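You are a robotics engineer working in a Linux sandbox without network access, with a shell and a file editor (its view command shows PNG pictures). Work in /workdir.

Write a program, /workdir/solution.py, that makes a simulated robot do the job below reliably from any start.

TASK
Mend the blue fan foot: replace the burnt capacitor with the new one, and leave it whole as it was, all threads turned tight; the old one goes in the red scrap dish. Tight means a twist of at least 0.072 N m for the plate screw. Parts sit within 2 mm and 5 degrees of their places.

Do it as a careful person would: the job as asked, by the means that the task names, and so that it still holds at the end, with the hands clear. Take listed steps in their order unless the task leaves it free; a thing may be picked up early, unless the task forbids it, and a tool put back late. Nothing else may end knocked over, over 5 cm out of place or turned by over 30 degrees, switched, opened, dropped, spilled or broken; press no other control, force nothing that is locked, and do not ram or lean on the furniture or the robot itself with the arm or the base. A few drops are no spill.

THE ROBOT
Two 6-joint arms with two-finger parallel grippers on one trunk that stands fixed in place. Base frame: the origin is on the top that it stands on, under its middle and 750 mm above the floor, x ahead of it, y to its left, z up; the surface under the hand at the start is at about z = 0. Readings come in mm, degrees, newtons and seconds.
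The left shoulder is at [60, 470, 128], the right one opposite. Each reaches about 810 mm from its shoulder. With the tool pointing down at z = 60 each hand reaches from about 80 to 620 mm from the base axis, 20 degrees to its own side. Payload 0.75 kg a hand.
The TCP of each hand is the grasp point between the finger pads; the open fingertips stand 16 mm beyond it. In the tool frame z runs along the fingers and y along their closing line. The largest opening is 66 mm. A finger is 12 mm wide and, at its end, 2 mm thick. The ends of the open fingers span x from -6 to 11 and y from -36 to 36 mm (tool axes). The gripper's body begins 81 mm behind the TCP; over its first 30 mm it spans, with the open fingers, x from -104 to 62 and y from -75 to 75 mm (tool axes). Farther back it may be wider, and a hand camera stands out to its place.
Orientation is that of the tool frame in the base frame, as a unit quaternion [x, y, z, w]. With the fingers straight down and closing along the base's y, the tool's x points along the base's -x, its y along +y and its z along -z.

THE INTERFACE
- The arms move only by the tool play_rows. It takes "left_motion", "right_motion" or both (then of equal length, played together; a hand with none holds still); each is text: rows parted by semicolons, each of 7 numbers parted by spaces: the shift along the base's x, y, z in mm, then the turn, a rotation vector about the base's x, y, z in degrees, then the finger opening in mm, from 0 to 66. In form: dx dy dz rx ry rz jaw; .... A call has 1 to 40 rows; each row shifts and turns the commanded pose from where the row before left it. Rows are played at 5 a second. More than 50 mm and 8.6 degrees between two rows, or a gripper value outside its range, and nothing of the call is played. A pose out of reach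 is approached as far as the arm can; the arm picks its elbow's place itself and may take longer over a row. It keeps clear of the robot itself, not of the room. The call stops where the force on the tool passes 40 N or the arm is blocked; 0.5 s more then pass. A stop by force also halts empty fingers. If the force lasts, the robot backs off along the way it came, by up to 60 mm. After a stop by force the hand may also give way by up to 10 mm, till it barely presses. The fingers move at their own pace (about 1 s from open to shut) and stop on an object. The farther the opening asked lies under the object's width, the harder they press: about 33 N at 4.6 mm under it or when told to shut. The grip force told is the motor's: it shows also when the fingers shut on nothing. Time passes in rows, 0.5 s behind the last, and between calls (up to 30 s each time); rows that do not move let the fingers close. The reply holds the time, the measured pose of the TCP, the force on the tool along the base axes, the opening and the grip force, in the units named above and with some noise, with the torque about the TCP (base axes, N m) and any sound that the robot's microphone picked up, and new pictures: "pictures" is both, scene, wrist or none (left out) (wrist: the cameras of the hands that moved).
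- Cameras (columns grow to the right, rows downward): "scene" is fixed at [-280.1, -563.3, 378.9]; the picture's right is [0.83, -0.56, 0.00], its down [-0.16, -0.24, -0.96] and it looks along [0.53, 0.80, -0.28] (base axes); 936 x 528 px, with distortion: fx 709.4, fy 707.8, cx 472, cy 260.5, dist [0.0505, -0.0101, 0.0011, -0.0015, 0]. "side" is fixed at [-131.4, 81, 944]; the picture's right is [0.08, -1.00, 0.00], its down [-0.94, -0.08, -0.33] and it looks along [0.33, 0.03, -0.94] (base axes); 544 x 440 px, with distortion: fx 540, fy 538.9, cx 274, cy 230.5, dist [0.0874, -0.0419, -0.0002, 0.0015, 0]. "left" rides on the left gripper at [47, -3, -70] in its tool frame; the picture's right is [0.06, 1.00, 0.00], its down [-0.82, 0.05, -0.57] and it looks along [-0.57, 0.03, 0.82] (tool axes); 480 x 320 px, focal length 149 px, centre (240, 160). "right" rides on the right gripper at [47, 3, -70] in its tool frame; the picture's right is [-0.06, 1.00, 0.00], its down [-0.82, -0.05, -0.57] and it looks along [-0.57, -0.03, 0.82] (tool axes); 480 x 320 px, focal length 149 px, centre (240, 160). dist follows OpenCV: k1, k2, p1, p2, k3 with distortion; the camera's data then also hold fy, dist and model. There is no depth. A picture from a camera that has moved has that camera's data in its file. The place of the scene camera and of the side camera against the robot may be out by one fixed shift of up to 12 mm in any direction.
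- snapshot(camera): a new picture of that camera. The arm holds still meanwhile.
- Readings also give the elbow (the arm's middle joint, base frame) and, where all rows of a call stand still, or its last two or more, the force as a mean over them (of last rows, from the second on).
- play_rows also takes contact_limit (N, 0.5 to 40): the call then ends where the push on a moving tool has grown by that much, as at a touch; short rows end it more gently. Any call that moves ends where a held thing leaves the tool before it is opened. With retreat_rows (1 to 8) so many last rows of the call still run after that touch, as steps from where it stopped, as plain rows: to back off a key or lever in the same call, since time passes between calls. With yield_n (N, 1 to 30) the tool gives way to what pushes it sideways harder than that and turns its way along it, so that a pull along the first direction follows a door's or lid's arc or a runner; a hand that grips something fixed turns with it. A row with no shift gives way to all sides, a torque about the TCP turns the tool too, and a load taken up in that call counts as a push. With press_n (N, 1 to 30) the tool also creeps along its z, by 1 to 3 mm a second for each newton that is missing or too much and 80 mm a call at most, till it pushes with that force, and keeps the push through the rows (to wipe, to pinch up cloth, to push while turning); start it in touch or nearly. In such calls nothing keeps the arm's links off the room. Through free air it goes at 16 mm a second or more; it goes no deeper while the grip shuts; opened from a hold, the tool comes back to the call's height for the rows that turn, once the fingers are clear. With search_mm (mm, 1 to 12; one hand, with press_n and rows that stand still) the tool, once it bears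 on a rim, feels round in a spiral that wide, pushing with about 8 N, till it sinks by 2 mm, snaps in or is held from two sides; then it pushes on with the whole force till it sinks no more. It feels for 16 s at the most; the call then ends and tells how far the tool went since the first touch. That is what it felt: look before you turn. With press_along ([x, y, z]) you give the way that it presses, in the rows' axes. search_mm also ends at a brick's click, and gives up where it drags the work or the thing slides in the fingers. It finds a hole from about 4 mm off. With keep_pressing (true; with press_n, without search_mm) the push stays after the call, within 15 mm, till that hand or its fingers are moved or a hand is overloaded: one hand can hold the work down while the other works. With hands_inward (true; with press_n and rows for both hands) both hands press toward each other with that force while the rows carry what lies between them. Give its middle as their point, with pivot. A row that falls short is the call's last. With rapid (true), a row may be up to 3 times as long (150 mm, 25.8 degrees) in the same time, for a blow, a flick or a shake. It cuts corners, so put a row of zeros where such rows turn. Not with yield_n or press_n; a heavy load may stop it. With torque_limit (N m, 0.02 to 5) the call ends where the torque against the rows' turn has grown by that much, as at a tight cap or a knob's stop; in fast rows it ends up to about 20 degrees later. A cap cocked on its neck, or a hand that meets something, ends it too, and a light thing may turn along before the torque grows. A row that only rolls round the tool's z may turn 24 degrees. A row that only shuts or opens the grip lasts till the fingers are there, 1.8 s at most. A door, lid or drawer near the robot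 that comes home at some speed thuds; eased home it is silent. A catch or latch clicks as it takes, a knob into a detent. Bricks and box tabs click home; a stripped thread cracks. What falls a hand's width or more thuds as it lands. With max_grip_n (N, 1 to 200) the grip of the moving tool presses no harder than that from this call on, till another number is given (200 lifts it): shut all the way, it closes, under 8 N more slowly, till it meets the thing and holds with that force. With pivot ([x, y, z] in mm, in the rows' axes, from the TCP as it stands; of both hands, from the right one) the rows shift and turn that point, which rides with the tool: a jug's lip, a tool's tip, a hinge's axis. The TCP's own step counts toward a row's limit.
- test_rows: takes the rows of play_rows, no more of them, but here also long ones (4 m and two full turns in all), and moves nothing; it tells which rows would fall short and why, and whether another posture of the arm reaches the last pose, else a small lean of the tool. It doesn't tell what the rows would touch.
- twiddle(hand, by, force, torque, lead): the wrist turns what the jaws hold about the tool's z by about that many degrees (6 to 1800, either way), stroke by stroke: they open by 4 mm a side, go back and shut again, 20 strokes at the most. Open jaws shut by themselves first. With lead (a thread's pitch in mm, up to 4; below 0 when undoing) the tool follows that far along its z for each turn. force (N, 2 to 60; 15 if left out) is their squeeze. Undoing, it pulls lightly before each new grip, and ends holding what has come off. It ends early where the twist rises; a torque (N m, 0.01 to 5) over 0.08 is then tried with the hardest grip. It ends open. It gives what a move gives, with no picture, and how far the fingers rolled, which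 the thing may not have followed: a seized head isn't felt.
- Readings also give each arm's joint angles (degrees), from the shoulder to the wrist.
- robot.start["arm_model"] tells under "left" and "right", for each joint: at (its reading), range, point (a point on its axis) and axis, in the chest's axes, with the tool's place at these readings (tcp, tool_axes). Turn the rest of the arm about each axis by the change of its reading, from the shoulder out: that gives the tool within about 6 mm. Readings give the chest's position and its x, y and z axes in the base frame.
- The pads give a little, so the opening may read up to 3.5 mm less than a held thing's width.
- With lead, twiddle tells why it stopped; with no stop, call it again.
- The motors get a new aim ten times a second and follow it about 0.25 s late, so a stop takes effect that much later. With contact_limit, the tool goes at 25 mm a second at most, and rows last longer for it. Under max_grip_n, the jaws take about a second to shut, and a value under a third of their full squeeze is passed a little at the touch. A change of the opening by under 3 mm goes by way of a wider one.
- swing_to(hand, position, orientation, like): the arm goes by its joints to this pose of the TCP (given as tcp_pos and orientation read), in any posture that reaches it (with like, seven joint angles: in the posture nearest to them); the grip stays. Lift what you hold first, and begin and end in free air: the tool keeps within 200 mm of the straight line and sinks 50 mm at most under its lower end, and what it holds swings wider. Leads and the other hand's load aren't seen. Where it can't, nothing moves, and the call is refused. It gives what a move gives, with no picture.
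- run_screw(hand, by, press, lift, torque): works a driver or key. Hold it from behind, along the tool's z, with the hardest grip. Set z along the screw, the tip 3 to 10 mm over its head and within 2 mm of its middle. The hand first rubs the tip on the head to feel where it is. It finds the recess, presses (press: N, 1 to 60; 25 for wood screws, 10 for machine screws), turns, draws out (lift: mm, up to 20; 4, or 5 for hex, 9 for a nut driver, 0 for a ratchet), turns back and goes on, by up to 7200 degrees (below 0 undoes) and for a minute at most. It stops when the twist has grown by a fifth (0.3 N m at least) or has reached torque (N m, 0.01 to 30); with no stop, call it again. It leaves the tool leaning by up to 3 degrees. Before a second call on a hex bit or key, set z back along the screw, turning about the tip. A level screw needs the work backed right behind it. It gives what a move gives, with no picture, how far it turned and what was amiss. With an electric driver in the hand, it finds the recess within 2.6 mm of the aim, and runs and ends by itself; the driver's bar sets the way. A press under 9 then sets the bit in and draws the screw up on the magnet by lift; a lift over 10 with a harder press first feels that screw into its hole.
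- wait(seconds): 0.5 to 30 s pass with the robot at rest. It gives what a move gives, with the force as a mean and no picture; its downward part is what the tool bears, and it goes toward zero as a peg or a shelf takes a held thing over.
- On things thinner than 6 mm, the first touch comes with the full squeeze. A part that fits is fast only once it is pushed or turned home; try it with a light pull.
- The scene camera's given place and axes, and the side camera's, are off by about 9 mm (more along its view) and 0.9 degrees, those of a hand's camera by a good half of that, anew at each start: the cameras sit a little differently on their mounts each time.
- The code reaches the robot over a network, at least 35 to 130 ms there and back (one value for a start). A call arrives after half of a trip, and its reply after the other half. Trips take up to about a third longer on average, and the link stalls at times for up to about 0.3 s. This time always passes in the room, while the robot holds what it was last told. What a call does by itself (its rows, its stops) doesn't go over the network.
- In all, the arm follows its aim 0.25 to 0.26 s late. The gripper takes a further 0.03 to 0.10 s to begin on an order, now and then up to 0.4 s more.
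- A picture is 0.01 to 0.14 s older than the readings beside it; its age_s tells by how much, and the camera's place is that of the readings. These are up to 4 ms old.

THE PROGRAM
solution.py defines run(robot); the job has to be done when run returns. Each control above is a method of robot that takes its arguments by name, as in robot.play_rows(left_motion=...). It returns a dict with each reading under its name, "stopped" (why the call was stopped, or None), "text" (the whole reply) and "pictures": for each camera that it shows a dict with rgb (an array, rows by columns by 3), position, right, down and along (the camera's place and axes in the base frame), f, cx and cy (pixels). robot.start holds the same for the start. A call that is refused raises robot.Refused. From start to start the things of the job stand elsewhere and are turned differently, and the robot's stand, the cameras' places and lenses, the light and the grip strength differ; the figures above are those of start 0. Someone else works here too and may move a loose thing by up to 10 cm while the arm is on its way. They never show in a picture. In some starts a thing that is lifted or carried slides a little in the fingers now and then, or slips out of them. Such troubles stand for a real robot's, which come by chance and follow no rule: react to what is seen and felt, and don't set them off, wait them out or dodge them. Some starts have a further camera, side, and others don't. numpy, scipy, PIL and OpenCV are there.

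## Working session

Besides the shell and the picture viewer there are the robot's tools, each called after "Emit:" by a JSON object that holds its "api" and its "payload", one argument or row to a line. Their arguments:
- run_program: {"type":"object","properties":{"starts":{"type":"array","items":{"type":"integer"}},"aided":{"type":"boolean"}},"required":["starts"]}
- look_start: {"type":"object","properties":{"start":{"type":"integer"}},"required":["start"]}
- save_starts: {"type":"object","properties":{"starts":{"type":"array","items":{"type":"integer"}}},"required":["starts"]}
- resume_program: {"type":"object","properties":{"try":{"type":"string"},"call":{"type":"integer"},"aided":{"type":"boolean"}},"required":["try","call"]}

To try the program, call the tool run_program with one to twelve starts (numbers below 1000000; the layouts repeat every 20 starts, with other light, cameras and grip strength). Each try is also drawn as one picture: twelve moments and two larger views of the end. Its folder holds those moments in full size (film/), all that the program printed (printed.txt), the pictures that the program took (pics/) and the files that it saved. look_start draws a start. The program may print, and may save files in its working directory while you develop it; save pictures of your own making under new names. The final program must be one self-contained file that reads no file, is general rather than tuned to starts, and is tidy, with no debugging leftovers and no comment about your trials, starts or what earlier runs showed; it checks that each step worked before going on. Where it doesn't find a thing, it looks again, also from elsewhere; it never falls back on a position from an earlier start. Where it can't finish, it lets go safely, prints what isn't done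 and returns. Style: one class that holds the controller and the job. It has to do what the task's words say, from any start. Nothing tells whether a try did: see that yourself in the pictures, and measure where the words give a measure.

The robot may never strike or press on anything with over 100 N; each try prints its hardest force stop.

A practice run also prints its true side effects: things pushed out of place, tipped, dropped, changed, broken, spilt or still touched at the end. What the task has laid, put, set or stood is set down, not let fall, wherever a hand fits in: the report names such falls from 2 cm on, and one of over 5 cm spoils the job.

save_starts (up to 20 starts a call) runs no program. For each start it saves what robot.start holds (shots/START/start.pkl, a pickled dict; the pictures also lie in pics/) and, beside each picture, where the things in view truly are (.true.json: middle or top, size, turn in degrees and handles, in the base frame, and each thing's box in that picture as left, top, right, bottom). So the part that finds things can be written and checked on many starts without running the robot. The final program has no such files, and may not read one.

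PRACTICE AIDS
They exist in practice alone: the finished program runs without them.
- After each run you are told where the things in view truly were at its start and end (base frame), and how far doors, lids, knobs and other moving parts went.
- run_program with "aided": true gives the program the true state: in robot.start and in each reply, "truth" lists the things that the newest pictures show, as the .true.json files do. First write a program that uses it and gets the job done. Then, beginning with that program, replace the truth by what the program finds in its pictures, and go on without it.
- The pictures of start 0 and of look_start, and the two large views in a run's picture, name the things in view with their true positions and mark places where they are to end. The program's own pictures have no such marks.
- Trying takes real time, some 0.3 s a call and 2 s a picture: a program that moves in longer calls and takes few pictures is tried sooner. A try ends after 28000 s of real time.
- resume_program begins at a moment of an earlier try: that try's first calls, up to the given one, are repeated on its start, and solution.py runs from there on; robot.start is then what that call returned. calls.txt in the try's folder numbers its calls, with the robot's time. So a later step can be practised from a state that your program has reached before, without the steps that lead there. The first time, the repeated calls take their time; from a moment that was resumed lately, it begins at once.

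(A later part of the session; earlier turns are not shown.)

```bash
cd /workdir && cat src/50_plate.py src/60_capacitor.py src/70_driver.py src/80_job.py src/90_tail.py
```

```text
    # ------------------------------------------------------------------ the plate

    def feel_plate(self, arm):
        """The height, by the joints alone, at which the fingertips meet the plate beside its rib."""
        grip = SEAT @ RIB_GRIP
        self.travel(arm, raised(grip, 20), 34)
        self.move(arm, raised(grip, 7), 10)
        push = self.touch_down(arm, raised(grip, -9)[:3, 3], 3)
        level = self.forward(arm, arm.joints)[0][2, 3]
        self.release(arm, push, 34)
        dbg('#%d' % self.robot.n, 'level', level, self.plate_level, self.true('bottom'))
        return level

    def lift_plate(self, arm, pose):
        """Take the plate by its rib and raise it till its screws hang free."""
        require(self.grasp(arm, pose @ RIB_GRIP, 34, RIB_WIDTH), "the plate's rib can't be gripped")
        arm.load = np.linalg.inv(RIB_GRIP)
        self.steer(arm, raised(self.held(arm), 18)[:3, 3], 3)
        self.set_jaw(arm, 0)

    def plate_is_free(self, arm):
        """Move the lifted plate aside and see whether the foot's rim stays behind."""
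        self.carry(arm, frame((-22, 0, 20)) @ SEAT, 10)
        view = self.picture(arm)
        rim = project(view, view.camera, filled((68, 0, RIM_Z), (87, 40, RIM_Z), 2))
        dbg('#%d' % self.robot.n, 'rim', np.average(sample(view.blue, rim)))
        return sample(view.blue, rim).mean() > 0.15

    def seat_plate(self, arm):
        """Let the plate down into the rim. Swirling it drags the tip of each screw into its boss."""
        middle = SEAT[:3, 3]
        self.steer(arm, middle + [0, 0, 10], 2)
        self.steer(arm, middle + [0, 0, 6], 1.2)
        dbg('seat', self.held(arm)[:3, 3], self.true('plate s', 'blue f'))
        for radius in (2.5, 4.5):
            self.swirl(arm, middle, radius)
            dbg('seat', self.held(arm)[:3, 3], self.true('plate s', 'blue f'))
        push = self.touch_down(arm, middle - [0, 0, 8], 3)
        dbg('seat', self.held(arm)[:3, 3], self.true('plate s', 'blue f'))
        self.swirl(arm, middle, 2.5)
        dbg('seat', self.held(arm)[:3, 3], self.true('plate s', 'blue f'))
        self.release(arm, push, 22)

    def take_plate_off(self):
        """Rest the plate across a corner of the tray, where its screws can hang down."""
        arm = self.use(self.left)
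        self.find_dish(arm)
        for heaviest in (4.4, 6.0, 12.0):
            self.unsettle()
            self.inspect(self.use(arm))
            self.lift_plate(arm, SEAT)
            dbg('weight', arm.force, self.true('blue fan'))
            if -arm.force[2] < heaviest and self.plate_is_free(arm):
                break
            self.carry(arm, raised(SEAT, 20), 10)
            self.seat_plate(arm)
            self.spin_screws(arm, -1, range(8, 14))
            self.spin_screws(self.use(self.right), -1, range(8, 14))
        else:
            raise RuntimeError("the plate doesn't come free")
        self.plate = frame((-97 * np.sign(self.dish[0, 3]), 232, 16))
        self.carry(arm, raised(self.plate, 55))
        self.see_load(arm, PLATE)
        self.release(arm, self.lower(arm, self.plate), 22)

    def put_plate_back(self):
        arm = self.use(self.left)
        self.unsettle()
        self.inspect(arm)
        self.move(arm, upright((0, 0, 90), -90), 10)
        self.look(arm)
        self.travel(arm, frame((0, 20, 70)) @ self.plate @ RIB_GRIP, 66)
        view = self.picture(arm)
        self.plate, agreed = fit_body(view, self.plate, PLATE[:2], (5, 5, 3, 2, 2, 3), (10, 6, 4, 2.5, 1.5))
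        dbg('rest plate %.2f' % agreed, gap(self.plate, np.eye(4)))
        self.lift_plate(arm, self.plate)
        self.move(arm, raised(self.pose(arm), 42), 15)
        for _ in range(4):
            self.see_load(arm, PLATE)
            self.carry(arm, raised(SEAT, 24))
            self.see_load(arm, PLATE)
            self.probe(arm)
            self.seat_plate(arm)
            self.plate = None
            if self.feel_plate(arm) < self.plate_level + 1.2:
                return
            self.unsettle()
            self.inspect(arm)
            self.lift_plate(arm, raised(SEAT, 2))
        raise RuntimeError("the plate doesn't go into its seat")

    # ------------------------------------------------------------------ the capacitors

    def see_capacitor(self, view, near, reach):
        """The best place within reach for the new capacitor, whose top is an even, cool grey; and its score."""
        red, green, blue = cv2.split(np.log(view.colour + 10))
        cool = blue - 0.3 * red - 0.9 * green
        grey = view.free * (abs(blue - red - 0.1) < 0.14) * (abs(green - red - 0.02) < 0.07) * (green < 4.62)
        grey *= 1 - cover(view, FOOT)
        if self.plate is not None:
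            grey *= 1 - cover(view, place(self.plate, PLATE[0]))
        if self.holder is not None:
            grey *= 1 - cover(view, np.vstack([circle(19, self.holder + [0, 0, z]) for z in (25, 130)]))
        layers, best = cv2.merge([cool, cool ** 2, grey]), (None, 0.0)
        for yaw in range(0, 180, 9):
            places = place(frame((*near[:2], CAPACITOR[2]), (0, 0, yaw)), grid(reach + 25, 1.5))
            places[..., 2] += MAT_Z * (2 * abs(places[..., :2]) < TRAY).all(2)
            plan = top_view(view, layers, places)
            mean, square, share = cv2.split(cv2.blur(plan, (7, 23)))
            ends, flanks = cv2.blur(plan[..., 0], (9, 3)), cv2.blur(plan[..., 0], (3, 23))
            sides = mean - np.array([np.roll(ends, 14, 0), np.roll(ends, -14, 0),
                                     np.roll(flanks, 7, 1), np.roll(flanks, -7, 1)])
            score = (sides.min(0) + sides.mean(0)) / (2 * np.sqrt(abs(square - mean ** 2)) + 0.03)
            score *= (share > 0.85) & (sides.min(0) > 0.01) & (abs(places[..., 0] - 50) < 170)
            score *= np.linalg.norm(places[..., :2] - near[:2], axis=2) < reach
            _, peak, _, (j, i) = cv2.minMaxLoc(score)
            if peak > best[1]:
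                best = frame(places[i, j] - [0, 0, CAPACITOR[2] / 2], (0, 0, yaw)), peak
        return best

    def plan_grip(self, pose, goals, arms):
        """The arm, grip, width and goal that move a capacitor from its pose to one of the goals with most room."""
        def room(arm, tool, jaw):
            postures = [self.joints_for(arm, raised(tool, height)) for height in (0, 70)]
            if any(joints is None or abs(joints[2] - 82) > 57 or abs(joints[5]) > 168 for joints in postures):
                return -np.inf
            return min(self.clearance(arm, postures[0], jaw), self.clearance(arm, postures[1], 66), 12,
                       postures[1][2] / 4)
        best = 0, None
        for rise, tilt, turn in product((3, 7), (0, -15, 15, -30, 30, -45, 45), (0, 180, 90, 270)):
            grip = frame((0, 0, rise), (0, 0, turn)) @ frame(turn=(0, 180 + tilt, 0)) @ frame((-PAD_X, 0, 2 - TIP))
            width = CAPACITOR[0] if turn % 180 else CAPACITOR[1]
            merit = 14 - abs(tilt) / 12 - width / 7 - rise / 2
            for arm, goal in product(arms, goals):
                if merit + 12 > best[0]:
                    least = min(room(arm, pose @ grip, width + 15), room(arm, goal @ grip, width + 11))
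                    if least > 1 and merit + least > best[0]:
                        best = merit + least, (arm, grip, width, goal)
        require(best[1], "no hand gets at the capacitor")
        return best[1]

    def find_dish(self, arm):
        for x, y in ((0, 150), (30, 215), (90, 90), (-40, 90), (60, 280)):
            self.travel(arm, upright((x, y, 250), -90), arm.jaw if arm.load is not None else 66)
            view = self.picture(arm)
            for pose, *sizes in patches(view, view.red > 0.06, 24):
                if np.abs(np.subtract(sizes, DISH)).max() < 15:
                    self.dish = pose
                    return
        raise RuntimeError("the red dish isn't found")

    def pull_old_capacitor(self):
        """Pull the burnt capacitor with the left hand while the right one holds the foot down."""
        arm, helper = self.use(self.left), self.right
        self.unsettle()
        self.inspect(arm)
        grip = frame((0, 0, 38.5), (-30, 0, 0)) @ upright((0, 0, 0), -90) @ frame((-PAD_X, 0, -10))
        self.move(arm, frame((0, 200, 120)) @ grip, jaw=34)
        self.inspect(helper)
        wall = frame((-77.5, -45, 42), (25, 0, 0)) @ upright((0, 0, 0), 90) @ frame((-PAD_X, 0, 0))
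        self.move(helper, raised(wall, 43), jaw=30)
        self.move(helper, raised(wall, 5), 10, learn=False)
        self.set_jaw(helper, 0)
        require(helper.opening > 2, "the foot can't be held down")
        require(self.grasp(arm, grip, 34, CAPACITOR[1]), "the burnt capacitor can't be gripped")
        arm.load = np.linalg.inv(grip) @ SOCKET
        self.move(arm, raised(self.pose(arm), 24), 3, learn=False)
        self.carry(arm, raised(SOCKET, 50), 15)
        require(arm.opening > 10, "the burnt capacitor slipped out of the hand")
        self.set_jaw(helper, 30)
        self.move(helper, raised(wall, 60), learn=False)
        self.park(helper)

    def scrap_old_capacitor(self):
        arm = self.left
        for _ in range(3):
            goal = frame(np.r_[self.dish[:2, 3], DISH_Z + CAPACITOR[2] / 2] - SOCKET[:3, 3]) @ SOCKET
            self.carry(arm, raised(goal, 57))
            view = self.picture(arm)
            floor = project(view, view.camera, circle(24, np.r_[goal[:2, 3], DISH_Z]))
            visible = sample(view.free * (1 - cover(view, place(self.held(arm), 1.2 * BLOCK[0]))), floor) > 0.5
            dbg('#%d' % self.robot.n, 'dish', visible.sum(), np.mean(sample(view.red, floor[visible]) > 0.04))
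            if np.mean(sample(view.red, floor[visible]) > 0.04) > 0.8:
                self.release(arm, self.lower(arm, goal), 28)
                return
            self.find_dish(arm)
        raise RuntimeError("the red dish doesn't stay in one place")

    def spot_capacitor(self, arm, near):
        """Take a picture and fit the new capacitor's top close to a pose; None if it isn't there."""
        view = self.picture(arm)
        pose, score = self.see_capacitor(view, near[:3, 3], 30)
        dbg('#%d' % self.robot.n, 'spot %.1f' % score, pose is not None and gap(pose, np.eye(4)))
        if score < 2.2:
            return None
        pose = min((pose, pose @ frame(turn=(0, 0, 180))), key=lambda p: abs(gap(p, near)[5]))
        pose, agreed = fit_body(view, pose, BLOCK[1:], (2, 2, 0.5, 0.1, 0.1, 5), (2.5, 1.5, 1.5))
        dbg('     fit %.2f' % agreed, gap(pose, np.eye(4)), self.true('new cap'))
        return pose if agreed * score > 1.5 else None

    def scout_capacitor(self, arm, x, y):
        """Look for the new capacitor round a place, then from straight above what seems to be it; None if it isn't."""
        self.travel(self.use(arm), upright((x, y, OVERHEAD_Z if abs(y) > 100 else 170), -90 * arm.side), 66)
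        pose, score = self.see_capacitor(self.picture(arm), (x, y), 150)
        dbg('#%d' % self.robot.n, 'scout %.1f' % score, pose is not None and gap(pose, np.eye(4)))
        for height in (150, OVERHEAD_Z) if score > 1.4 else ():
            above = upright((*pose[:2, 3], height), -90 * arm.side) @ frame((-40, 0, 0))
            joints = self.joints_for(arm, above)
            if joints is not None and self.clearance(arm, joints, 66) > 12:
                self.travel(arm, above)
                return self.spot_capacitor(arm, pose)
        return self.spot_capacitor(arm, pose) if score > 2.2 else None

    def pick_capacitor(self, goals):
        """Search the table for the new capacitor and pick it up; gives the arm and the goal that suits its grip."""
        for scout, x, y in 2 * ((self.left, 40, 130), (self.left, 110, 30), (self.right, 10, -150),
                                (self.right, 100, -60), (self.right, -20, -240), (self.left, 60, 230)):
            pose = self.scout_capacitor(scout, x, y)
            if pose is None:
                continue
            arm, grip, width, goal = self.plan_grip(pose, goals, (self.left, self.right))
            dbg('plan', arm.name, width, Rotation.from_matrix((grip @ frame(turn=(0, 180, 0)))[:3, :3]).as_euler('ZYX', degrees=True))
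            for height in (70, 35):
                self.travel(self.use(arm), raised(pose @ grip, height), 66)
                seen = self.spot_capacitor(arm, pose)
                pose = pose if seen is None else seen
            if seen is not None and self.grasp(arm, pose @ grip, width + 15, width):
                arm.load = np.linalg.inv(grip)
                self.move(arm, raised(self.pose(arm), 70), 15)
                return arm, goal
        raise RuntimeError("the new capacitor isn't found")

    def fit_new_capacitor(self):
        arm, goal = self.pick_capacitor([SOCKET, SOCKET @ frame(turn=(0, 0, 180))])
        self.sounds = ""
        for aside in PECKS:
            self.travel(arm, raised(goal, 55) @ np.linalg.inv(arm.load))
            self.unsettle()
            self.inspect(arm)
            self.see_load(arm, BLOCK)
            self.travel(arm, raised(goal, 50) @ np.linalg.inv(arm.load))
            self.look(arm)
            self.carry(arm, raised(goal, 25), 15)
            self.steer(arm, goal[:3, 3] + aside + [0, 0, 13])
            dbg('above', self.held(arm)[:3, 3], self.true('new cap', 'blue fan'))
            push = self.touch_down(arm, goal[:3, 3] + aside - [0, 0, 5], 5)
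            while self.held(arm)[2, 3] < goal[2, 3] + 5 and push < (12 if "snap" in self.sounds else 25):
                self.press(arm, 7)
                push += 7
            dbg('peck', push, self.held(arm)[:3, 3], self.true('new cap', 'blue fan'))
            if "snap" in self.sounds:
                self.release(arm, push, arm.opening + 12)
                return
            self.press(arm, -push)
            self.carry(arm, raised(goal, 25), 10, learn=False)
        raise RuntimeError("the new capacitor doesn't snap into its socket")
    # ------------------------------------------------------------------ the screwdriver

    def see_cap(self, arm, near, within):
        """The middle of the screwdriver's red cap, if it shows near this place."""
        view = self.picture(arm)
        for pose, length, width in patches(view, view.red > 0.06, CAP_Z):
            if 25 < width <= length < 45 and np.linalg.norm(pose[:2, 3] - near[:2]) < within:
                return pose[:3, 3]
        return None

    def find_driver(self, arm):
        """Find the screwdriver that stands on the right half of the tray, and end above it."""
        for x, y in ((0, -170), (40, -220), (-40, -140)):
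            self.travel(arm, upright((x, y, PARK_Z), 90), 66)
            cap = self.see_cap(arm, (0, -220), 125)
            if cap is not None:
                self.move(arm, upright((*cap[:2], OVERHEAD_Z), DRIVER_YAW))
                cap = self.see_cap(arm, cap, 8)
            if cap is not None:
                self.holder = np.r_[cap[:2], HOLDER_Z]
                return
        raise RuntimeError("the screwdriver isn't found")

    def take_driver(self, arm):
        self.find_driver(arm)
        grip = upright((*self.holder[:2], HANDLE_Z), DRIVER_YAW)
        self.move(arm, raised(grip, 10), 20)
        self.steer(arm, grip[:3, 3], 3)
        self.set_jaw(arm, 0)
        require(20 < arm.opening < 38, "the screwdriver's handle was missed")
        length = self.pose(arm)[2, 3] - DRIVER_TIP_Z
        self.move(arm, raised(self.pose(arm), 98), 8)
        self.measure_tip(arm, length)

    def measure_tip(self, arm, length):
        """Find the driver's black tip in the hand, against the pale mat."""
        self.move(arm, upright((15, -200, 240), DRIVER_YAW))
        view = self.picture(arm)
        around = np.mgrid[-6:6:0.1, -6:6:0.1].reshape(2, -1).T + project(view, arm.mount, (0, 0, length))
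        bar = ndimage.gaussian_filter(np.log(view.light + 10), (0.9, 1.3), order=(2, 0))
        pixel = around[np.argmax(ndimage.map_coordinates(bar, around.T[::-1]))]
        ray = arm.mount[:3, :3] @ np.r_[(pixel - view.centre) / view.f, 1]
        arm.load = frame(arm.mount[:3, 3] + ray * (length - 6 - arm.mount[2, 3]) / ray[2] + [-1.2, 0, 6])
        return view

    def return_driver(self, arm):
        """Stand the screwdriver in its holder again."""
        for aside in PECKS:
            view = self.measure_tip(arm, arm.load[2, 3])
            self.holder, score = find_ring(view, self.holder, 14, 4, 10)
            dbg(self.holder, score, arm.load[:3,3])
            mouth = frame(self.holder + aside) @ upright((0, 0, 0), DRIVER_YAW)
            self.carry(arm, raised(mouth, 14))
            self.steer(arm, raised(mouth, 3)[:3, 3])
            if not self.touch_down(arm, raised(mouth, -7)[:3, 3], 6):
                break
            self.carry(arm, raised(mouth, 14))
        else:
            raise RuntimeError("the screwdriver doesn't go into its holder")
        home = raised(mouth, DRIVER_TIP_Z - HOLDER_Z)
        self.carry(arm, raised(home, 4), 6, learn=False)
        self.touch_down(arm, raised(home, -2)[:3, 3])
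        self.set_jaw(arm, 66)
        arm.load = None
        self.move(arm, raised(self.pose(arm), OVERHEAD_Z - HANDLE_Z), 20)

    def tighten(self, arm, screw):
        """Set the driver into a screw and turn till the twist is well over what is asked."""
        for aside in PECKS:
            head = upright(screw + aside + [0, 0, PLATE_Z + HEAD_HEIGHT], 115)
            self.travel(arm, raised(head, 22) @ np.linalg.inv(arm.load))
            self.unsettle(0.6, 0.3)
            self.look(arm)
            self.carry(arm, raised(head, 14))
            self.steer(arm, raised(head, 3)[:3, 3])
            push = self.touch_down(arm, raised(head, -8)[:3, 3], 3)
            self.press(arm, 8)
            j = arm.joints[5]; p0 = self.held(arm)[:3, 3] - screw
            free = self.play(arm, [(step, 0) for step in self.roll_steps(arm, arm.load, 180, 30)], torque_limit=TWIST)
            astray = np.linalg.norm(self.held(arm)[:2, 3] - screw[:2])
            dbg('#%d' % self.robot.n, 'tighten', screw[:2], p0, self.held(arm)[:3, 3] - screw, not free, '%.0f' % (arm.joints[5] - j))
            if free:
                self.press(arm, -8 - push)
            self.move(arm, raised(self.pose(arm), 28), learn=False)
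            self.swing(arm, arm.joints)
            if not free and astray < 4.5:
                return
        raise RuntimeError("a screw doesn't get tight")
    # ------------------------------------------------------------------ the job

    def get_ready(self):
        for arm in (self.left, self.right):
            self.swing(arm, arm.joints)
        self.calibrate(self.use(self.left), (175, 35))
        self.tray_shift = self.slide_tray(self.left, WORK_Y + self.left.offsets[7])

    def undo_screws(self):
        self.plate_level = self.feel_plate(self.left)
        self.spin_screws(self.left, -1, range(16))
        self.calibrate(self.use(self.right), -self.left.offsets[6:8] - [0, 15])
        self.find_driver(self.right)
        self.spin_screws(self.right, -1, range(16))

    def run_screws_in(self):
        for arm in (self.left, self.right):
            self.spin_screws(self.use(arm), 1, range(12))

    def tighten_screws(self):
        self.take_driver(self.right)
        for screw in SCREWS[[2, 1, 0, 3]]:
            self.tighten(self.right, screw)
        self.return_driver(self.right)

    def tidy_up(self):
        self.slide_tray(self.use(self.left), -self.tray_shift)
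        self.park(self.left)

    def run(self):
        pass

def run(robot):
    FanFootRepair(robot).run()
```

Emit:
{"api": "run_program", "payload": {
  "starts": [260,261,262,263,264,265,268,269,273,274,277,279],
  "aided": true
}}

```text
start 260: the program ran to its end; ended at 799 s after 334 calls; force stops 0; side effects: none; picture: runs/036_start260/film.png
truly, at the start (base frame, mm): bottom plate middle [185.0, 30.0, 55.0], turned -90.0 degrees; new capacitor middle [141.0, -163.0, 21.0], turned 171.0 degrees; plate screw middle [130.0, 85.0, 47.0], turned -90.0 degrees; plate screw middle [240.0, 85.0, 47.0], turned -90.0 degrees; plate screw middle [130.0, -25.0, 47.0], turned -90.0 degrees; plate screw middle [240.0, -25.0, 47.0], turned -90.0 degrees; red scrap dish top [255.0, 215.0, 12.0], turned -90.0 degrees; cross screwdriver middle [255.0, -175.0, 112.0], turned 173.0 degrees; fan foot leaflet middle [462.0, 77.0, 133.0], turned -86.0 degrees; blue fan foot middle [185.0, 30.0, 30.0], turned -90.0 degrees; repair tray middle [185.0, 30.0, 42.0], turned -90.0 degrees; red scrap dish middle [255.0, 215.0, 17.0], turned -90.0 degrees
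truly, at the end (base frame, mm): bottom plate middle [187.0, -33.0, 63.0], turned -88.0 degrees; new capacitor middle [145.0, -226.0, 21.0], turned 171.0 degrees; plate screw middle [130.0, 19.0, 54.0], turned 12.0 degrees; plate screw middle [240.0, 23.0, 54.0], turned 78.0 degrees; plate screw middle [131.0, -87.0, 67.0], turned 55.0 degrees; plate screw middle [244.0, -86.0, 67.0], turned 34.0 degrees; red scrap dish top [254.0, 157.0, 12.0], turned -89.0 degrees; blue fan foot middle [187.0, -36.0, 39.0], turned -88.0 degrees; repair tray middle [187.0, -33.0, 42.0], turned -89.0 degrees; cross screwdriver middle [259.0, -238.0, 112.0], turned 161.0 degrees; red scrap dish middle [254.0, 157.0, 17.0], turned -89.0 degrees; fan foot leaflet middle [462.0, 77.0, 133.0], turned -86.0 degrees; blue work shorts middle [390.0, -455.0, 29.0], its own corners (two of the hem, then the upper outer ends) [[356.0, -501.0, 2.0], [452.0, -490.0, 1.0], [458.0, -496.0, 35.0], [391.0, -542.0, 1.0]], the middle of its top edge [479.0, -444.0, 55.0], 24% lying open

start 261: the program ran to its end; ended at 799 s after 333 calls; force stops 0; side effects: none; picture: runs/036_start261/film.png
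truly, at the start (base frame, mm): bottom plate middle [185.0, 30.0, 55.0], turned -90.0 degrees; new capacitor middle [323.0, -64.0, 13.0], turned 53.0 degrees; plate screw middle [130.0, 85.0, 47.0], turned -90.0 degrees; plate screw middle [240.0, 85.0, 47.0], turned -90.0 degrees; plate screw middle [130.0, -25.0, 47.0], turned -90.0 degrees; plate screw middle [240.0, -25.0, 47.0], turned -90.0 degrees; red scrap dish top [240.0, 176.0, 12.0], turned 151.0 degrees; cross screwdriver middle [255.0, -175.0, 112.0], turned 173.0 degrees; fan foot leaflet middle [472.0, 103.0, 133.0], turned -89.0 degrees; repair tray middle [185.0, 30.0, 42.0], turned -90.0 degrees; blue fan foot middle [185.0, 30.0, 30.0], turned -90.0 degrees; red scrap dish middle [240.0, 176.0, 17.0], turned 151.0 degrees
truly, at the end (base frame, mm): bottom plate middle [186.0, -40.0, 66.0], turned -88.0 degrees; new capacitor middle [324.0, -65.0, 13.0], turned 57.0 degrees; plate screw middle [130.0, 13.0, 63.0], turned 120.0 degrees; plate screw middle [240.0, 16.0, 54.0], turned 41.0 degrees; plate screw middle [133.0, -96.0, 72.0], turned -1.0 degrees; plate screw middle [243.0, -94.0, 63.0], turned 6.0 degrees; red scrap dish top [239.0, 110.0, 12.0], turned 152.0 degrees; blue fan foot middle [185.0, -42.0, 41.0], turned -88.0 degrees; repair tray middle [186.0, -41.0, 42.0], turned -89.0 degrees; red scrap dish middle [239.0, 110.0, 17.0], turned 152.0 degrees; cross screwdriver middle [258.0, -245.0, 112.0], turned 158.0 degrees; fan foot leaflet middle [472.0, 103.0, 133.0], turned -89.0 degrees; blue work shorts middle [390.0, -455.0, 29.0], its own corners (two of the hem, then the upper outer ends) [[356.0, -501.0, 2.0], [452.0, -490.0, 1.0], [458.0, -496.0, 35.0], [391.0, -542.0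, 1.0]], the middle of its top edge [479.0, -444.0, 55.0], 24% lying open

start 262: the program ran to its end; ended at 801 s after 342 calls; force stops 0; side effects: none; picture: runs/036_start262/film.png
truly, at the start (base frame, mm): bottom plate middle [185.0, 30.0, 55.0], turned -90.0 degrees; new capacitor middle [229.0, -117.0, 21.0], turned 30.0 degrees; plate screw middle [130.0, 85.0, 47.0], turned -90.0 degrees; plate screw middle [240.0, 85.0, 47.0], turned -90.0 degrees; plate screw middle [130.0, -25.0, 47.0], turned -90.0 degrees; plate screw middle [240.0, -25.0, 47.0], turned -90.0 degrees; red scrap dish top [126.0, 179.0, 12.0], turned -60.0 degrees; cross screwdriver middle [257.0, -175.0, 112.0], turned 176.0 degrees; fan foot leaflet middle [466.0, 172.0, 133.0], turned -96.0 degrees; blue fan foot middle [185.0, 30.0, 30.0], turned -90.0 degrees; repair tray middle [185.0, 30.0, 42.0], turned -90.0 degrees; red scrap dish middle [126.0, 179.0, 17.0], turned -60.0 degrees
truly, at the end (base frame, mm): bottom plate middle [186.0, -37.0, 62.0], turned -89.0 degrees; new capacitor middle [232.0, -181.0, 21.0], turned 31.0 degrees; plate screw middle [130.0, 17.0, 54.0], turned 70.0 degrees; plate screw middle [239.0, 19.0, 64.0], turned 39.0 degrees; plate screw middle [131.0, -92.0, 54.0], turned -132.0 degrees; plate screw middle [241.0, -91.0, 64.0], turned 6.0 degrees; red scrap dish top [126.0, 116.0, 12.0], turned -60.0 degrees; blue fan foot middle [187.0, -37.0, 37.0], turned -89.0 degrees; repair tray middle [186.0, -36.0, 42.0], turned -89.0 degrees; red scrap dish middle [126.0, 116.0, 17.0], turned -60.0 degrees; cross screwdriver middle [259.0, -240.0, 112.0], turned 158.0 degrees; fan foot leaflet middle [466.0, 172.0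, 133.0], turned -96.0 degrees; blue work shorts middle [390.0, -455.0, 29.0], its own corners (two of the hem, then the upper outer ends) [[356.0, -501.0, 2.0], [452.0, -490.0, 1.0], [458.0, -496.0, 35.0], [391.0, -542.0, 1.0]], the middle of its top edge [479.0, -444.0, 55.0], 24% lying open

start 263: the program ran to its end; ended at 789 s after 330 calls; force stops 0; side effects: none; picture: runs/036_start263/film.png
truly, at the start (base frame, mm): bottom plate middle [185.0, 30.0, 55.0], turned -90.0 degrees; new capacitor middle [340.0, -65.0, 13.0], turned 160.0 degrees; plate screw middle [130.0, 85.0, 47.0], turned -90.0 degrees; plate screw middle [240.0, 85.0, 47.0], turned -90.0 degrees; plate screw middle [130.0, -25.0, 47.0], turned -90.0 degrees; plate screw middle [240.0, -25.0, 47.0], turned -90.0 degrees; red scrap dish top [137.0, 180.0, 12.0], turned 98.0 degrees; blue work shorts middle [390.0, -455.0, 29.0], its own corners (two of the hem, then the upper outer ends) [[356.0, -501.0, 2.0], [452.0, -490.0, 1.0], [458.0, -496.0, 35.0], [391.0, -542.0, 1.0]], the middle of its top edge [479.0, -444.0, 55.0], 24% lying open; cross screwdriver middle [255.0, -175.0, 112.0], turned 173.0 degrees; fan foot leaflet middle [466.0, 115.0, 133.0], turned -90.0 degrees; red scrap dish middle [137.0, 180.0, 17.0], turned 98.0 degrees
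truly, at the end (base frame, mm): bottom plate middle [184.0, -26.0, 55.0], turned -89.0 degrees; new capacitor middle [340.0, -65.0, 13.0], turned 160.0 degrees; plate screw middle [128.0, 27.0, 52.0], turned 54.0 degrees; plate screw middle [238.0, 29.0, 52.0], turned 16.0 degrees; plate screw middle [130.0, -83.0, 52.0], turned 14.0 degrees; plate screw middle [240.0, -81.0, 52.0], turned 48.0 degrees; red scrap dish top [135.0, 125.0, 12.0], turned 99.0 degrees; blue fan foot middle [184.0, -27.0, 30.0], turned -89.0 degrees; repair tray middle [185.0, -27.0, 42.0], turned -89.0 degrees; red scrap dish middle [135.0, 125.0, 17.0], turned 99.0 degrees; cross screwdriver middle [258.0, -231.0, 112.0], turned 171.0 degrees; fan foot leaflet middle [466.0, 115.0, 133.0], turned -90.0 degrees; blue work shorts middle [390.0, -455.0, 29.0], its own corners (two of the hem, then the upper outer ends) [[356.0, -501.0, 2.0], [452.0, -490.0, 1.0], [458.0, -496.0, 35.0], [391.0, -542.0, 1.0]], the middle of its top edge [479.0, -444.0, 55.0], 24% lying open

start 264: the program ran to its end; ended at 1083 s after 436 calls; force stops 0; side effects: none; picture: runs/036_start264/film.png
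truly, at the start (base frame, mm): bottom plate middle [185.0, 30.0, 55.0], turned -90.0 degrees; new capacitor middle [141.0, -118.0, 21.0], turned -107.0 degrees; plate screw middle [130.0, 85.0, 47.0], turned -90.0 degrees; plate screw middle [240.0, 85.0, 47.0], turned -90.0 degrees; plate screw middle [130.0, -25.0, 47.0], turned -90.0 degrees; plate screw middle [240.0, -25.0, 47.0], turned -90.0 degrees; red scrap dish top [255.0, 215.0, 12.0], turned -90.0 degrees; cross screwdriver middle [257.0, -175.0, 112.0], turned 176.0 degrees; fan foot leaflet middle [440.0, 93.0, 133.0], turned -94.0 degrees; blue fan foot middle [185.0, 30.0, 30.0], turned -90.0 degrees; repair tray middle [185.0, 30.0, 42.0], turned -90.0 degrees; red scrap dish middle [255.0, 215.0, 17.0], turned -90.0 degrees
truly, at the end (base frame, mm): bottom plate middle [186.0, -43.0, 63.0], turned -89.0 degrees; new capacitor middle [144.0, -189.0, 21.0], turned -107.0 degrees; plate screw middle [131.0, 11.0, 54.0], turned -167.0 degrees; plate screw middle [241.0, 12.0, 54.0], turned -146.0 degrees; plate screw middle [132.0, -99.0, 67.0], turned 28.0 degrees; plate screw middle [242.0, -98.0, 67.0], turned 40.0 degrees; red scrap dish top [255.0, 149.0, 12.0], turned -89.0 degrees; blue fan foot middle [187.0, -46.0, 39.0], turned -89.0 degrees; repair tray middle [187.0, -42.0, 42.0], turned -89.0 degrees; cross screwdriver middle [259.0, -246.0, 112.0], turned 164.0 degrees; red scrap dish middle [255.0, 149.0, 17.0], turned -89.0 degrees; fan foot leaflet middle [440.0, 93.0, 133.0], turned -94.0 degrees; blue work shorts middle [390.0, -455.0, 29.0], its own corners (two of the hem, then the upper outer ends) [[356.0, -501.0, 2.0], [452.0, -490.0, 1.0], [458.0, -496.0, 35.0], [391.0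, -542.0, 1.0]], the middle of its top edge [479.0, -444.0, 55.0], 24% lying open

start 265: the program ran to its end; ended at 544 s after 191 calls; force stops 0; side effects: none; picture: runs/036_start265/film.png
truly, at the start (base frame, mm): bottom plate middle [185.0, 30.0, 55.0], turned -90.0 degrees; new capacitor middle [320.0, -15.0, 13.0], turned -86.0 degrees; plate screw middle [130.0, 85.0, 47.0], turned -90.0 degrees; plate screw middle [240.0, 85.0, 47.0], turned -90.0 degrees; plate screw middle [130.0, -25.0, 47.0], turned -90.0 degrees; plate screw middle [240.0, -25.0, 47.0], turned -90.0 degrees; red scrap dish top [255.0, 215.0, 12.0], turned -90.0 degrees; cross screwdriver middle [257.0, -175.0, 112.0], turned 176.0 degrees; fan foot leaflet middle [459.0, 144.0, 133.0], turned -86.0 degrees; red scrap dish middle [255.0, 215.0, 17.0], turned -90.0 degrees; blue fan foot middle [185.0, 30.0, 30.0], turned -90.0 degrees; repair tray middle [185.0, 30.0, 42.0], turned -90.0 degrees
truly, at the end (base frame, mm): bottom plate middle [167.0, -38.0, 57.0], turned -89.0 degrees; new capacitor middle [320.0, -15.0, 13.0], turned -86.0 degrees; plate screw middle [110.0, 16.0, 59.0], turned 59.0 degrees; plate screw middle [220.0, 17.0, 48.0], turned 19.0 degrees; plate screw middle [114.0, -94.0, 52.0], turned 13.0 degrees; plate screw middle [223.0, -92.0, 48.0], turned 19.0 degrees; red scrap dish top [253.0, 153.0, 12.0], turned -89.0 degrees; blue fan foot middle [186.0, -37.0, 30.0], turned -90.0 degrees; repair tray middle [186.0, -38.0, 42.0], turned -89.0 degrees; cross screwdriver middle [260.0, -242.0, 112.0], turned 157.0 degrees; red scrap dish middle [253.0, 153.0, 17.0], turned -89.0 degrees; blue work shorts middle [390.0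, -455.0, 29.0], its own corners (two of the hem, then the upper outer ends) [[356.0, -501.0, 2.0], [452.0, -490.0, 1.0], [458.0, -496.0, 35.0], [391.0, -542.0, 1.0]], the middle of its top edge [479.0, -444.0, 55.0], 24% lying open; fan foot leaflet middle [459.0, 144.0, 133.0], turned -86.0 degrees

start 268: the program ran to its end; ended at 806 s after 330 calls; force stops 0; side effects: none; picture: runs/036_start268/film.png
truly, at the start (base frame, mm): bottom plate middle [185.0, 80.0, 55.0], turned -90.0 degrees; new capacitor middle [183.0, -119.0, 21.0], turned 70.0 degrees; plate screw middle [130.0, 135.0, 47.0], turned -90.0 degrees; plate screw middle [240.0, 135.0, 47.0], turned -90.0 degrees; plate screw middle [130.0, 25.0, 47.0], turned -90.0 degrees; plate screw middle [240.0, 25.0, 47.0], turned -90.0 degrees; red scrap dish top [217.0, 218.0, 12.0], turned 5.0 degrees; blue work shorts middle [390.0, -405.0, 29.0], its own corners (two of the hem, then the upper outer ends) [[356.0, -451.0, 2.0], [452.0, -440.0, 1.0], [458.0, -446.0, 35.0], [391.0, -492.0, 1.0]], the middle of its top edge [479.0, -394.0, 55.0], 24% lying open; cross screwdriver middle [257.0, -125.0, 112.0], turned 176.0 degrees; red scrap dish middle [217.0, 218.0, 17.0], turned 5.0 degrees; fan foot leaflet middle [473.0, 156.0, 133.0], turned -78.0 degrees
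truly, at the end (base frame, mm): bottom plate middle [186.0, -39.0, 55.0], turned -89.0 degrees; new capacitor middle [188.0, -237.0, 21.0], turned 71.0 degrees; plate screw middle [130.0, 15.0, 52.0], turned 38.0 degrees; plate screw middle [240.0, 17.0, 52.0], turned 21.0 degrees; plate screw middle [131.0, -95.0, 52.0], turned 4.0 degrees; plate screw middle [241.0, -93.0, 52.0], turned -81.0 degrees; red scrap dish top [215.0, 106.0, 12.0], turned 7.0 degrees; blue fan foot middle [185.0, -39.0, 30.0], turned -89.0 degrees; repair tray middle [186.0, -39.0, 42.0], turned -89.0 degrees; red scrap dish middle [215.0, 106.0, 17.0], turned 7.0 degrees; cross screwdriver middle [260.0, -243.0, 112.0], turned 163.0 degrees; blue work shorts middle [390.0, -405.0, 29.0], its own corners (two of the hem, then the upper outer ends) [[356.0, -451.0, 2.0], [452.0, -440.0, 1.0], [458.0, -446.0, 35.0], [391.0, -492.0, 1.0]], the middle of its top edge [479.0, -394.0, 55.0], 24% lying open; fan foot leaflet middle [473.0, 156.0, 133.0], turned -78.0 degrees

start 269: the program ran to its end; ended at 813 s after 348 calls; force stops 0; side effects: none; picture: runs/036_start269/film.png
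truly, at the start (base frame, mm): bottom plate middle [185.0, 30.0, 55.0], turned -90.0 degrees; new capacitor middle [138.0, -158.0, 21.0], turned -127.0 degrees; plate screw middle [130.0, 85.0, 47.0], turned -90.0 degrees; plate screw middle [240.0, 85.0, 47.0], turned -90.0 degrees; plate screw middle [130.0, -25.0, 47.0], turned -90.0 degrees; plate screw middle [240.0, -25.0, 47.0], turned -90.0 degrees; red scrap dish top [255.0, 215.0, 12.0], turned -90.0 degrees; cross screwdriver middle [257.0, -175.0, 112.0], turned 176.0 degrees; fan foot leaflet middle [452.0, 54.0, 133.0], turned -81.0 degrees; blue fan foot middle [185.0, 30.0, 30.0], turned -90.0 degrees; repair tray middle [185.0, 30.0, 42.0], turned -90.0 degrees; red scrap dish middle [255.0, 215.0, 17.0], turned -90.0 degrees
truly, at the end (base frame, mm): bottom plate middle [185.0, -41.0, 62.0], turned -89.0 degrees; new capacitor middle [142.0, -230.0, 21.0], turned -126.0 degrees; plate screw middle [130.0, 13.0, 54.0], turned 82.0 degrees; plate screw middle [240.0, 14.0, 54.0], turned -153.0 degrees; plate screw middle [131.0, -97.0, 64.0], turned 94.0 degrees; plate screw middle [241.0, -95.0, 64.0], turned -160.0 degrees; red scrap dish top [254.0, 148.0, 12.0], turned -89.0 degrees; blue fan foot middle [186.0, -43.0, 37.0], turned -89.0 degrees; repair tray middle [187.0, -43.0, 42.0], turned -89.0 degrees; cross screwdriver middle [259.0, -247.0, 112.0], turned 163.0 degrees; red scrap dish middle [254.0, 148.0, 17.0], turned -89.0 degrees; fan foot leaflet middle [452.0, 54.0, 133.0], turned -81.0 degrees; blue work shorts middle [390.0, -455.0, 29.0], its own corners (two of the hem, then the upper outer ends) [[356.0, -501.0, 2.0], [452.0, -490.0, 1.0], [458.0, -496.0, 35.0], [391.0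, -542.0, 1.0]], the middle of its top edge [479.0, -444.0, 55.0], 24% lying open

start 273: the program ran to its end; ended at 561 s after 193 calls; force stops 0; side effects: none; picture: runs/036_start273/film.png
truly, at the start (base frame, mm): bottom plate middle [185.0, 80.0, 55.0], turned -90.0 degrees; new capacitor middle [145.0, 205.0, 21.0], turned -57.0 degrees; plate screw middle [130.0, 135.0, 47.0], turned -90.0 degrees; plate screw middle [240.0, 135.0, 47.0], turned -90.0 degrees; plate screw middle [130.0, 25.0, 47.0], turned -90.0 degrees; plate screw middle [240.0, 25.0, 47.0], turned -90.0 degrees; red scrap dish top [255.0, 265.0, 12.0], turned -90.0 degrees; blue work shorts middle [390.0, -405.0, 29.0], its own corners (two of the hem, then the upper outer ends) [[356.0, -451.0, 2.0], [452.0, -440.0, 1.0], [458.0, -446.0, 35.0], [391.0, -492.0, 1.0]], the middle of its top edge [479.0, -394.0, 55.0], 24% lying open; fan foot leaflet middle [463.0, 240.0, 133.0], turned -99.0 degrees; red scrap dish middle [255.0, 265.0, 17.0], turned -90.0 degrees; cross screwdriver middle [257.0, -125.0, 112.0], turned 176.0 degrees; blue fan foot middle [185.0, 80.0, 30.0], turned -90.0 degrees
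truly, at the end (base frame, mm): bottom plate middle [185.0, -33.0, 55.0], turned -88.0 degrees; new capacitor middle [142.0, 95.0, 21.0], turned -57.0 degrees; plate screw middle [127.0, 20.0, 52.0], turned 57.0 degrees; plate screw middle [237.0, 24.0, 52.0], turned 34.0 degrees; plate screw middle [132.0, -90.0, 52.0], turned -6.0 degrees; plate screw middle [242.0, -86.0, 52.0], turned 61.0 degrees; red scrap dish top [251.0, 159.0, 12.0], turned -88.0 degrees; blue fan foot middle [184.0, -33.0, 30.0], turned -88.0 degrees; repair tray middle [185.0, -33.0, 42.0], turned -89.0 degrees; cross screwdriver middle [259.0, -237.0, 112.0], turned 162.0 degrees; red scrap dish middle [251.0, 159.0, 17.0], turned -88.0 degrees; blue work shorts middle [390.0, -405.0, 29.0], its own corners (two of the hem, then the upper outer ends) [[356.0, -451.0, 2.0], [452.0, -440.0, 1.0], [458.0, -446.0, 35.0], [391.0, -492.0, 1.0]], the middle of its top edge [479.0, -394.0, 55.0], 24% lying open; fan foot leaflet middle [463.0, 240.0, 133.0], turned -99.0 degrees

start 274: the program ran to its end; ended at 828 s after 338 calls; force stops 0; side effects: none; picture: runs/036_start274/film.png
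truly, at the start (base frame, mm): bottom plate middle [185.0, 80.0, 55.0], turned -90.0 degrees; new capacitor middle [334.0, 88.0, 13.0], turned -44.0 degrees; plate screw middle [130.0, 135.0, 47.0], turned -90.0 degrees; plate screw middle [240.0, 135.0, 47.0], turned -90.0 degrees; plate screw middle [130.0, 25.0, 47.0], turned -90.0 degrees; plate screw middle [240.0, 25.0, 47.0], turned -90.0 degrees; red scrap dish top [255.0, 265.0, 12.0], turned -90.0 degrees; blue work shorts middle [390.0, -405.0, 29.0], its own corners (two of the hem, then the upper outer ends) [[356.0, -451.0, 2.0], [452.0, -440.0, 1.0], [458.0, -446.0, 35.0], [391.0, -492.0, 1.0]], the middle of its top edge [479.0, -394.0, 55.0], 24% lying open; red scrap dish middle [255.0, 265.0, 17.0], turned -90.0 degrees; cross screwdriver middle [257.0, -125.0, 112.0], turned 176.0 degrees; fan foot leaflet middle [477.0, 118.0, 133.0], turned -90.0 degrees; blue fan foot middle [185.0, 80.0, 30.0], turned -90.0 degrees
truly, at the end (base frame, mm): bottom plate middle [187.0, -33.0, 55.0], turned -89.0 degrees; new capacitor middle [334.0, 88.0, 13.0], turned -44.0 degrees; plate screw middle [131.0, 21.0, 52.0], turned 29.0 degrees; plate screw middle [241.0, 22.0, 52.0], turned 15.0 degrees; plate screw middle [132.0, -89.0, 52.0], turned -20.0 degrees; plate screw middle [242.0, -88.0, 52.0], turned 98.0 degrees; red scrap dish top [254.0, 158.0, 12.0], turned -89.0 degrees; blue fan foot middle [187.0, -34.0, 30.0], turned -89.0 degrees; repair tray middle [186.0, -35.0, 42.0], turned -89.0 degrees; cross screwdriver middle [258.0, -238.0, 112.0], turned 178.0 degrees; red scrap dish middle [254.0, 158.0, 17.0], turned -89.0 degrees; fan foot leaflet middle [477.0, 118.0, 133.0], turned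 -90.0 degrees; blue work shorts middle [390.0, -405.0, 29.0], its own corners (two of the hem, then the upper outer ends) [[356.0, -451.0, 2.0], [452.0, -440.0, 1.0], [458.0, -446.0, 35.0], [391.0, -492.0, 1.0]], the middle of its top edge [479.0, -394.0, 55.0], 24% lying open

start 277: the program ran to its end; ended at 824 s after 350 calls; force stops 0; side effects: none; picture: runs/036_start277/film.png
truly, at the start (base frame, mm): bottom plate middle [185.0, 30.0, 55.0], turned -90.0 degrees; new capacitor middle [150.0, -100.0, 21.0], turned -143.0 degrees; plate screw middle [130.0, 85.0, 47.0], turned -90.0 degrees; plate screw middle [240.0, 85.0, 47.0], turned -90.0 degrees; plate screw middle [130.0, -25.0, 47.0], turned -90.0 degrees; plate screw middle [240.0, -25.0, 47.0], turned -90.0 degrees; red scrap dish top [255.0, 215.0, 12.0], turned -90.0 degrees; cross screwdriver middle [257.0, -175.0, 112.0], turned 176.0 degrees; fan foot leaflet middle [450.0, 13.0, 133.0], turned -87.0 degrees; blue fan foot middle [185.0, 30.0, 30.0], turned -90.0 degrees; repair tray middle [185.0, 30.0, 42.0], turned -90.0 degrees; red scrap dish middle [255.0, 215.0, 17.0], turned -90.0 degrees
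truly, at the end (base frame, mm): bottom plate middle [184.0, -35.0, 62.0], turned -88.0 degrees; new capacitor middle [152.0, -165.0, 21.0], turned -144.0 degrees; plate screw middle [128.0, 19.0, 54.0], turned 46.0 degrees; plate screw middle [238.0, 23.0, 54.0], turned 34.0 degrees; plate screw middle [132.0, -91.0, 64.0], turned 15.0 degrees; plate screw middle [242.0, -87.0, 64.0], turned -44.0 degrees; red scrap dish top [251.0, 156.0, 12.0], turned -89.0 degrees; blue fan foot middle [185.0, -36.0, 37.0], turned -88.0 degrees; repair tray middle [185.0, -36.0, 42.0], turned -89.0 degrees; cross screwdriver middle [259.0, -240.0, 112.0], turned 157.0 degrees; red scrap dish middle [251.0, 156.0, 17.0], turned -89.0 degrees; fan foot leaflet middle [450.0, 13.0, 133.0], turned -87.0 degrees; blue work shorts middle [390.0, -455.0, 29.0], its own corners (two of the hem, then the upper outer ends) [[356.0, -501.0, 2.0], [452.0, -490.0, 1.0], [458.0, -496.0, 35.0], [391.0, -542.0, 1.0]], the middle of its top edge [479.0, -444.0, 55.0], 24% lying open

start 279: the program ran to its end; ended at 800 s after 330 calls; force stops 0; side effects: none; picture: runs/036_start279/film.png
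truly, at the start (base frame, mm): bottom plate middle [185.0, 30.0, 55.0], turned -90.0 degrees; new capacitor middle [200.0, 139.0, 21.0], turned -20.0 degrees; plate screw middle [130.0, 85.0, 47.0], turned -90.0 degrees; plate screw middle [240.0, 85.0, 47.0], turned -90.0 degrees; plate screw middle [130.0, -25.0, 47.0], turned -90.0 degrees; plate screw middle [240.0, -25.0, 47.0], turned -90.0 degrees; red scrap dish top [255.0, 215.0, 12.0], turned -90.0 degrees; cross screwdriver middle [257.0, -175.0, 112.0], turned 176.0 degrees; fan foot leaflet middle [471.0, -4.0, 133.0], turned -102.0 degrees; blue fan foot middle [185.0, 30.0, 30.0], turned -90.0 degrees; repair tray middle [185.0, 30.0, 42.0], turned -90.0 degrees; red scrap dish middle [255.0, 215.0, 17.0], turned -90.0 degrees
truly, at the end (base frame, mm): bottom plate middle [185.0, -38.0, 63.0], turned -90.0 degrees; new capacitor middle [200.0, 75.0, 21.0], turned -19.0 degrees; plate screw middle [131.0, 16.0, 54.0], turned 10.0 degrees; plate screw middle [241.0, 17.0, 54.0], turned 11.0 degrees; plate screw middle [131.0, -93.0, 67.0], turned -26.0 degrees; plate screw middle [241.0, -92.0, 67.0], turned -41.0 degrees; red scrap dish top [254.0, 153.0, 12.0], turned -89.0 degrees; blue fan foot middle [186.0, -41.0, 39.0], turned -90.0 degrees; repair tray middle [186.0, -38.0, 42.0], turned -89.0 degrees; cross screwdriver middle [258.0, -242.0, 112.0], turned 165.0 degrees; red scrap dish middle [254.0, 153.0, 17.0], turned -89.0 degrees; fan foot leaflet middle [471.0, -4.0, 133.0], turned -102.0 degrees; blue work shorts middle [390.0, -455.0, 29.0], its own corners (two of the hem, then the upper outer ends) [[356.0, -501.0, 2.0], [452.0, -490.0, 1.0], [458.0, -496.0, 35.0], [391.0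, -542.0, 1.0]], the middle of its top edge [479.0, -444.0, 55.0], 24% lying open
```

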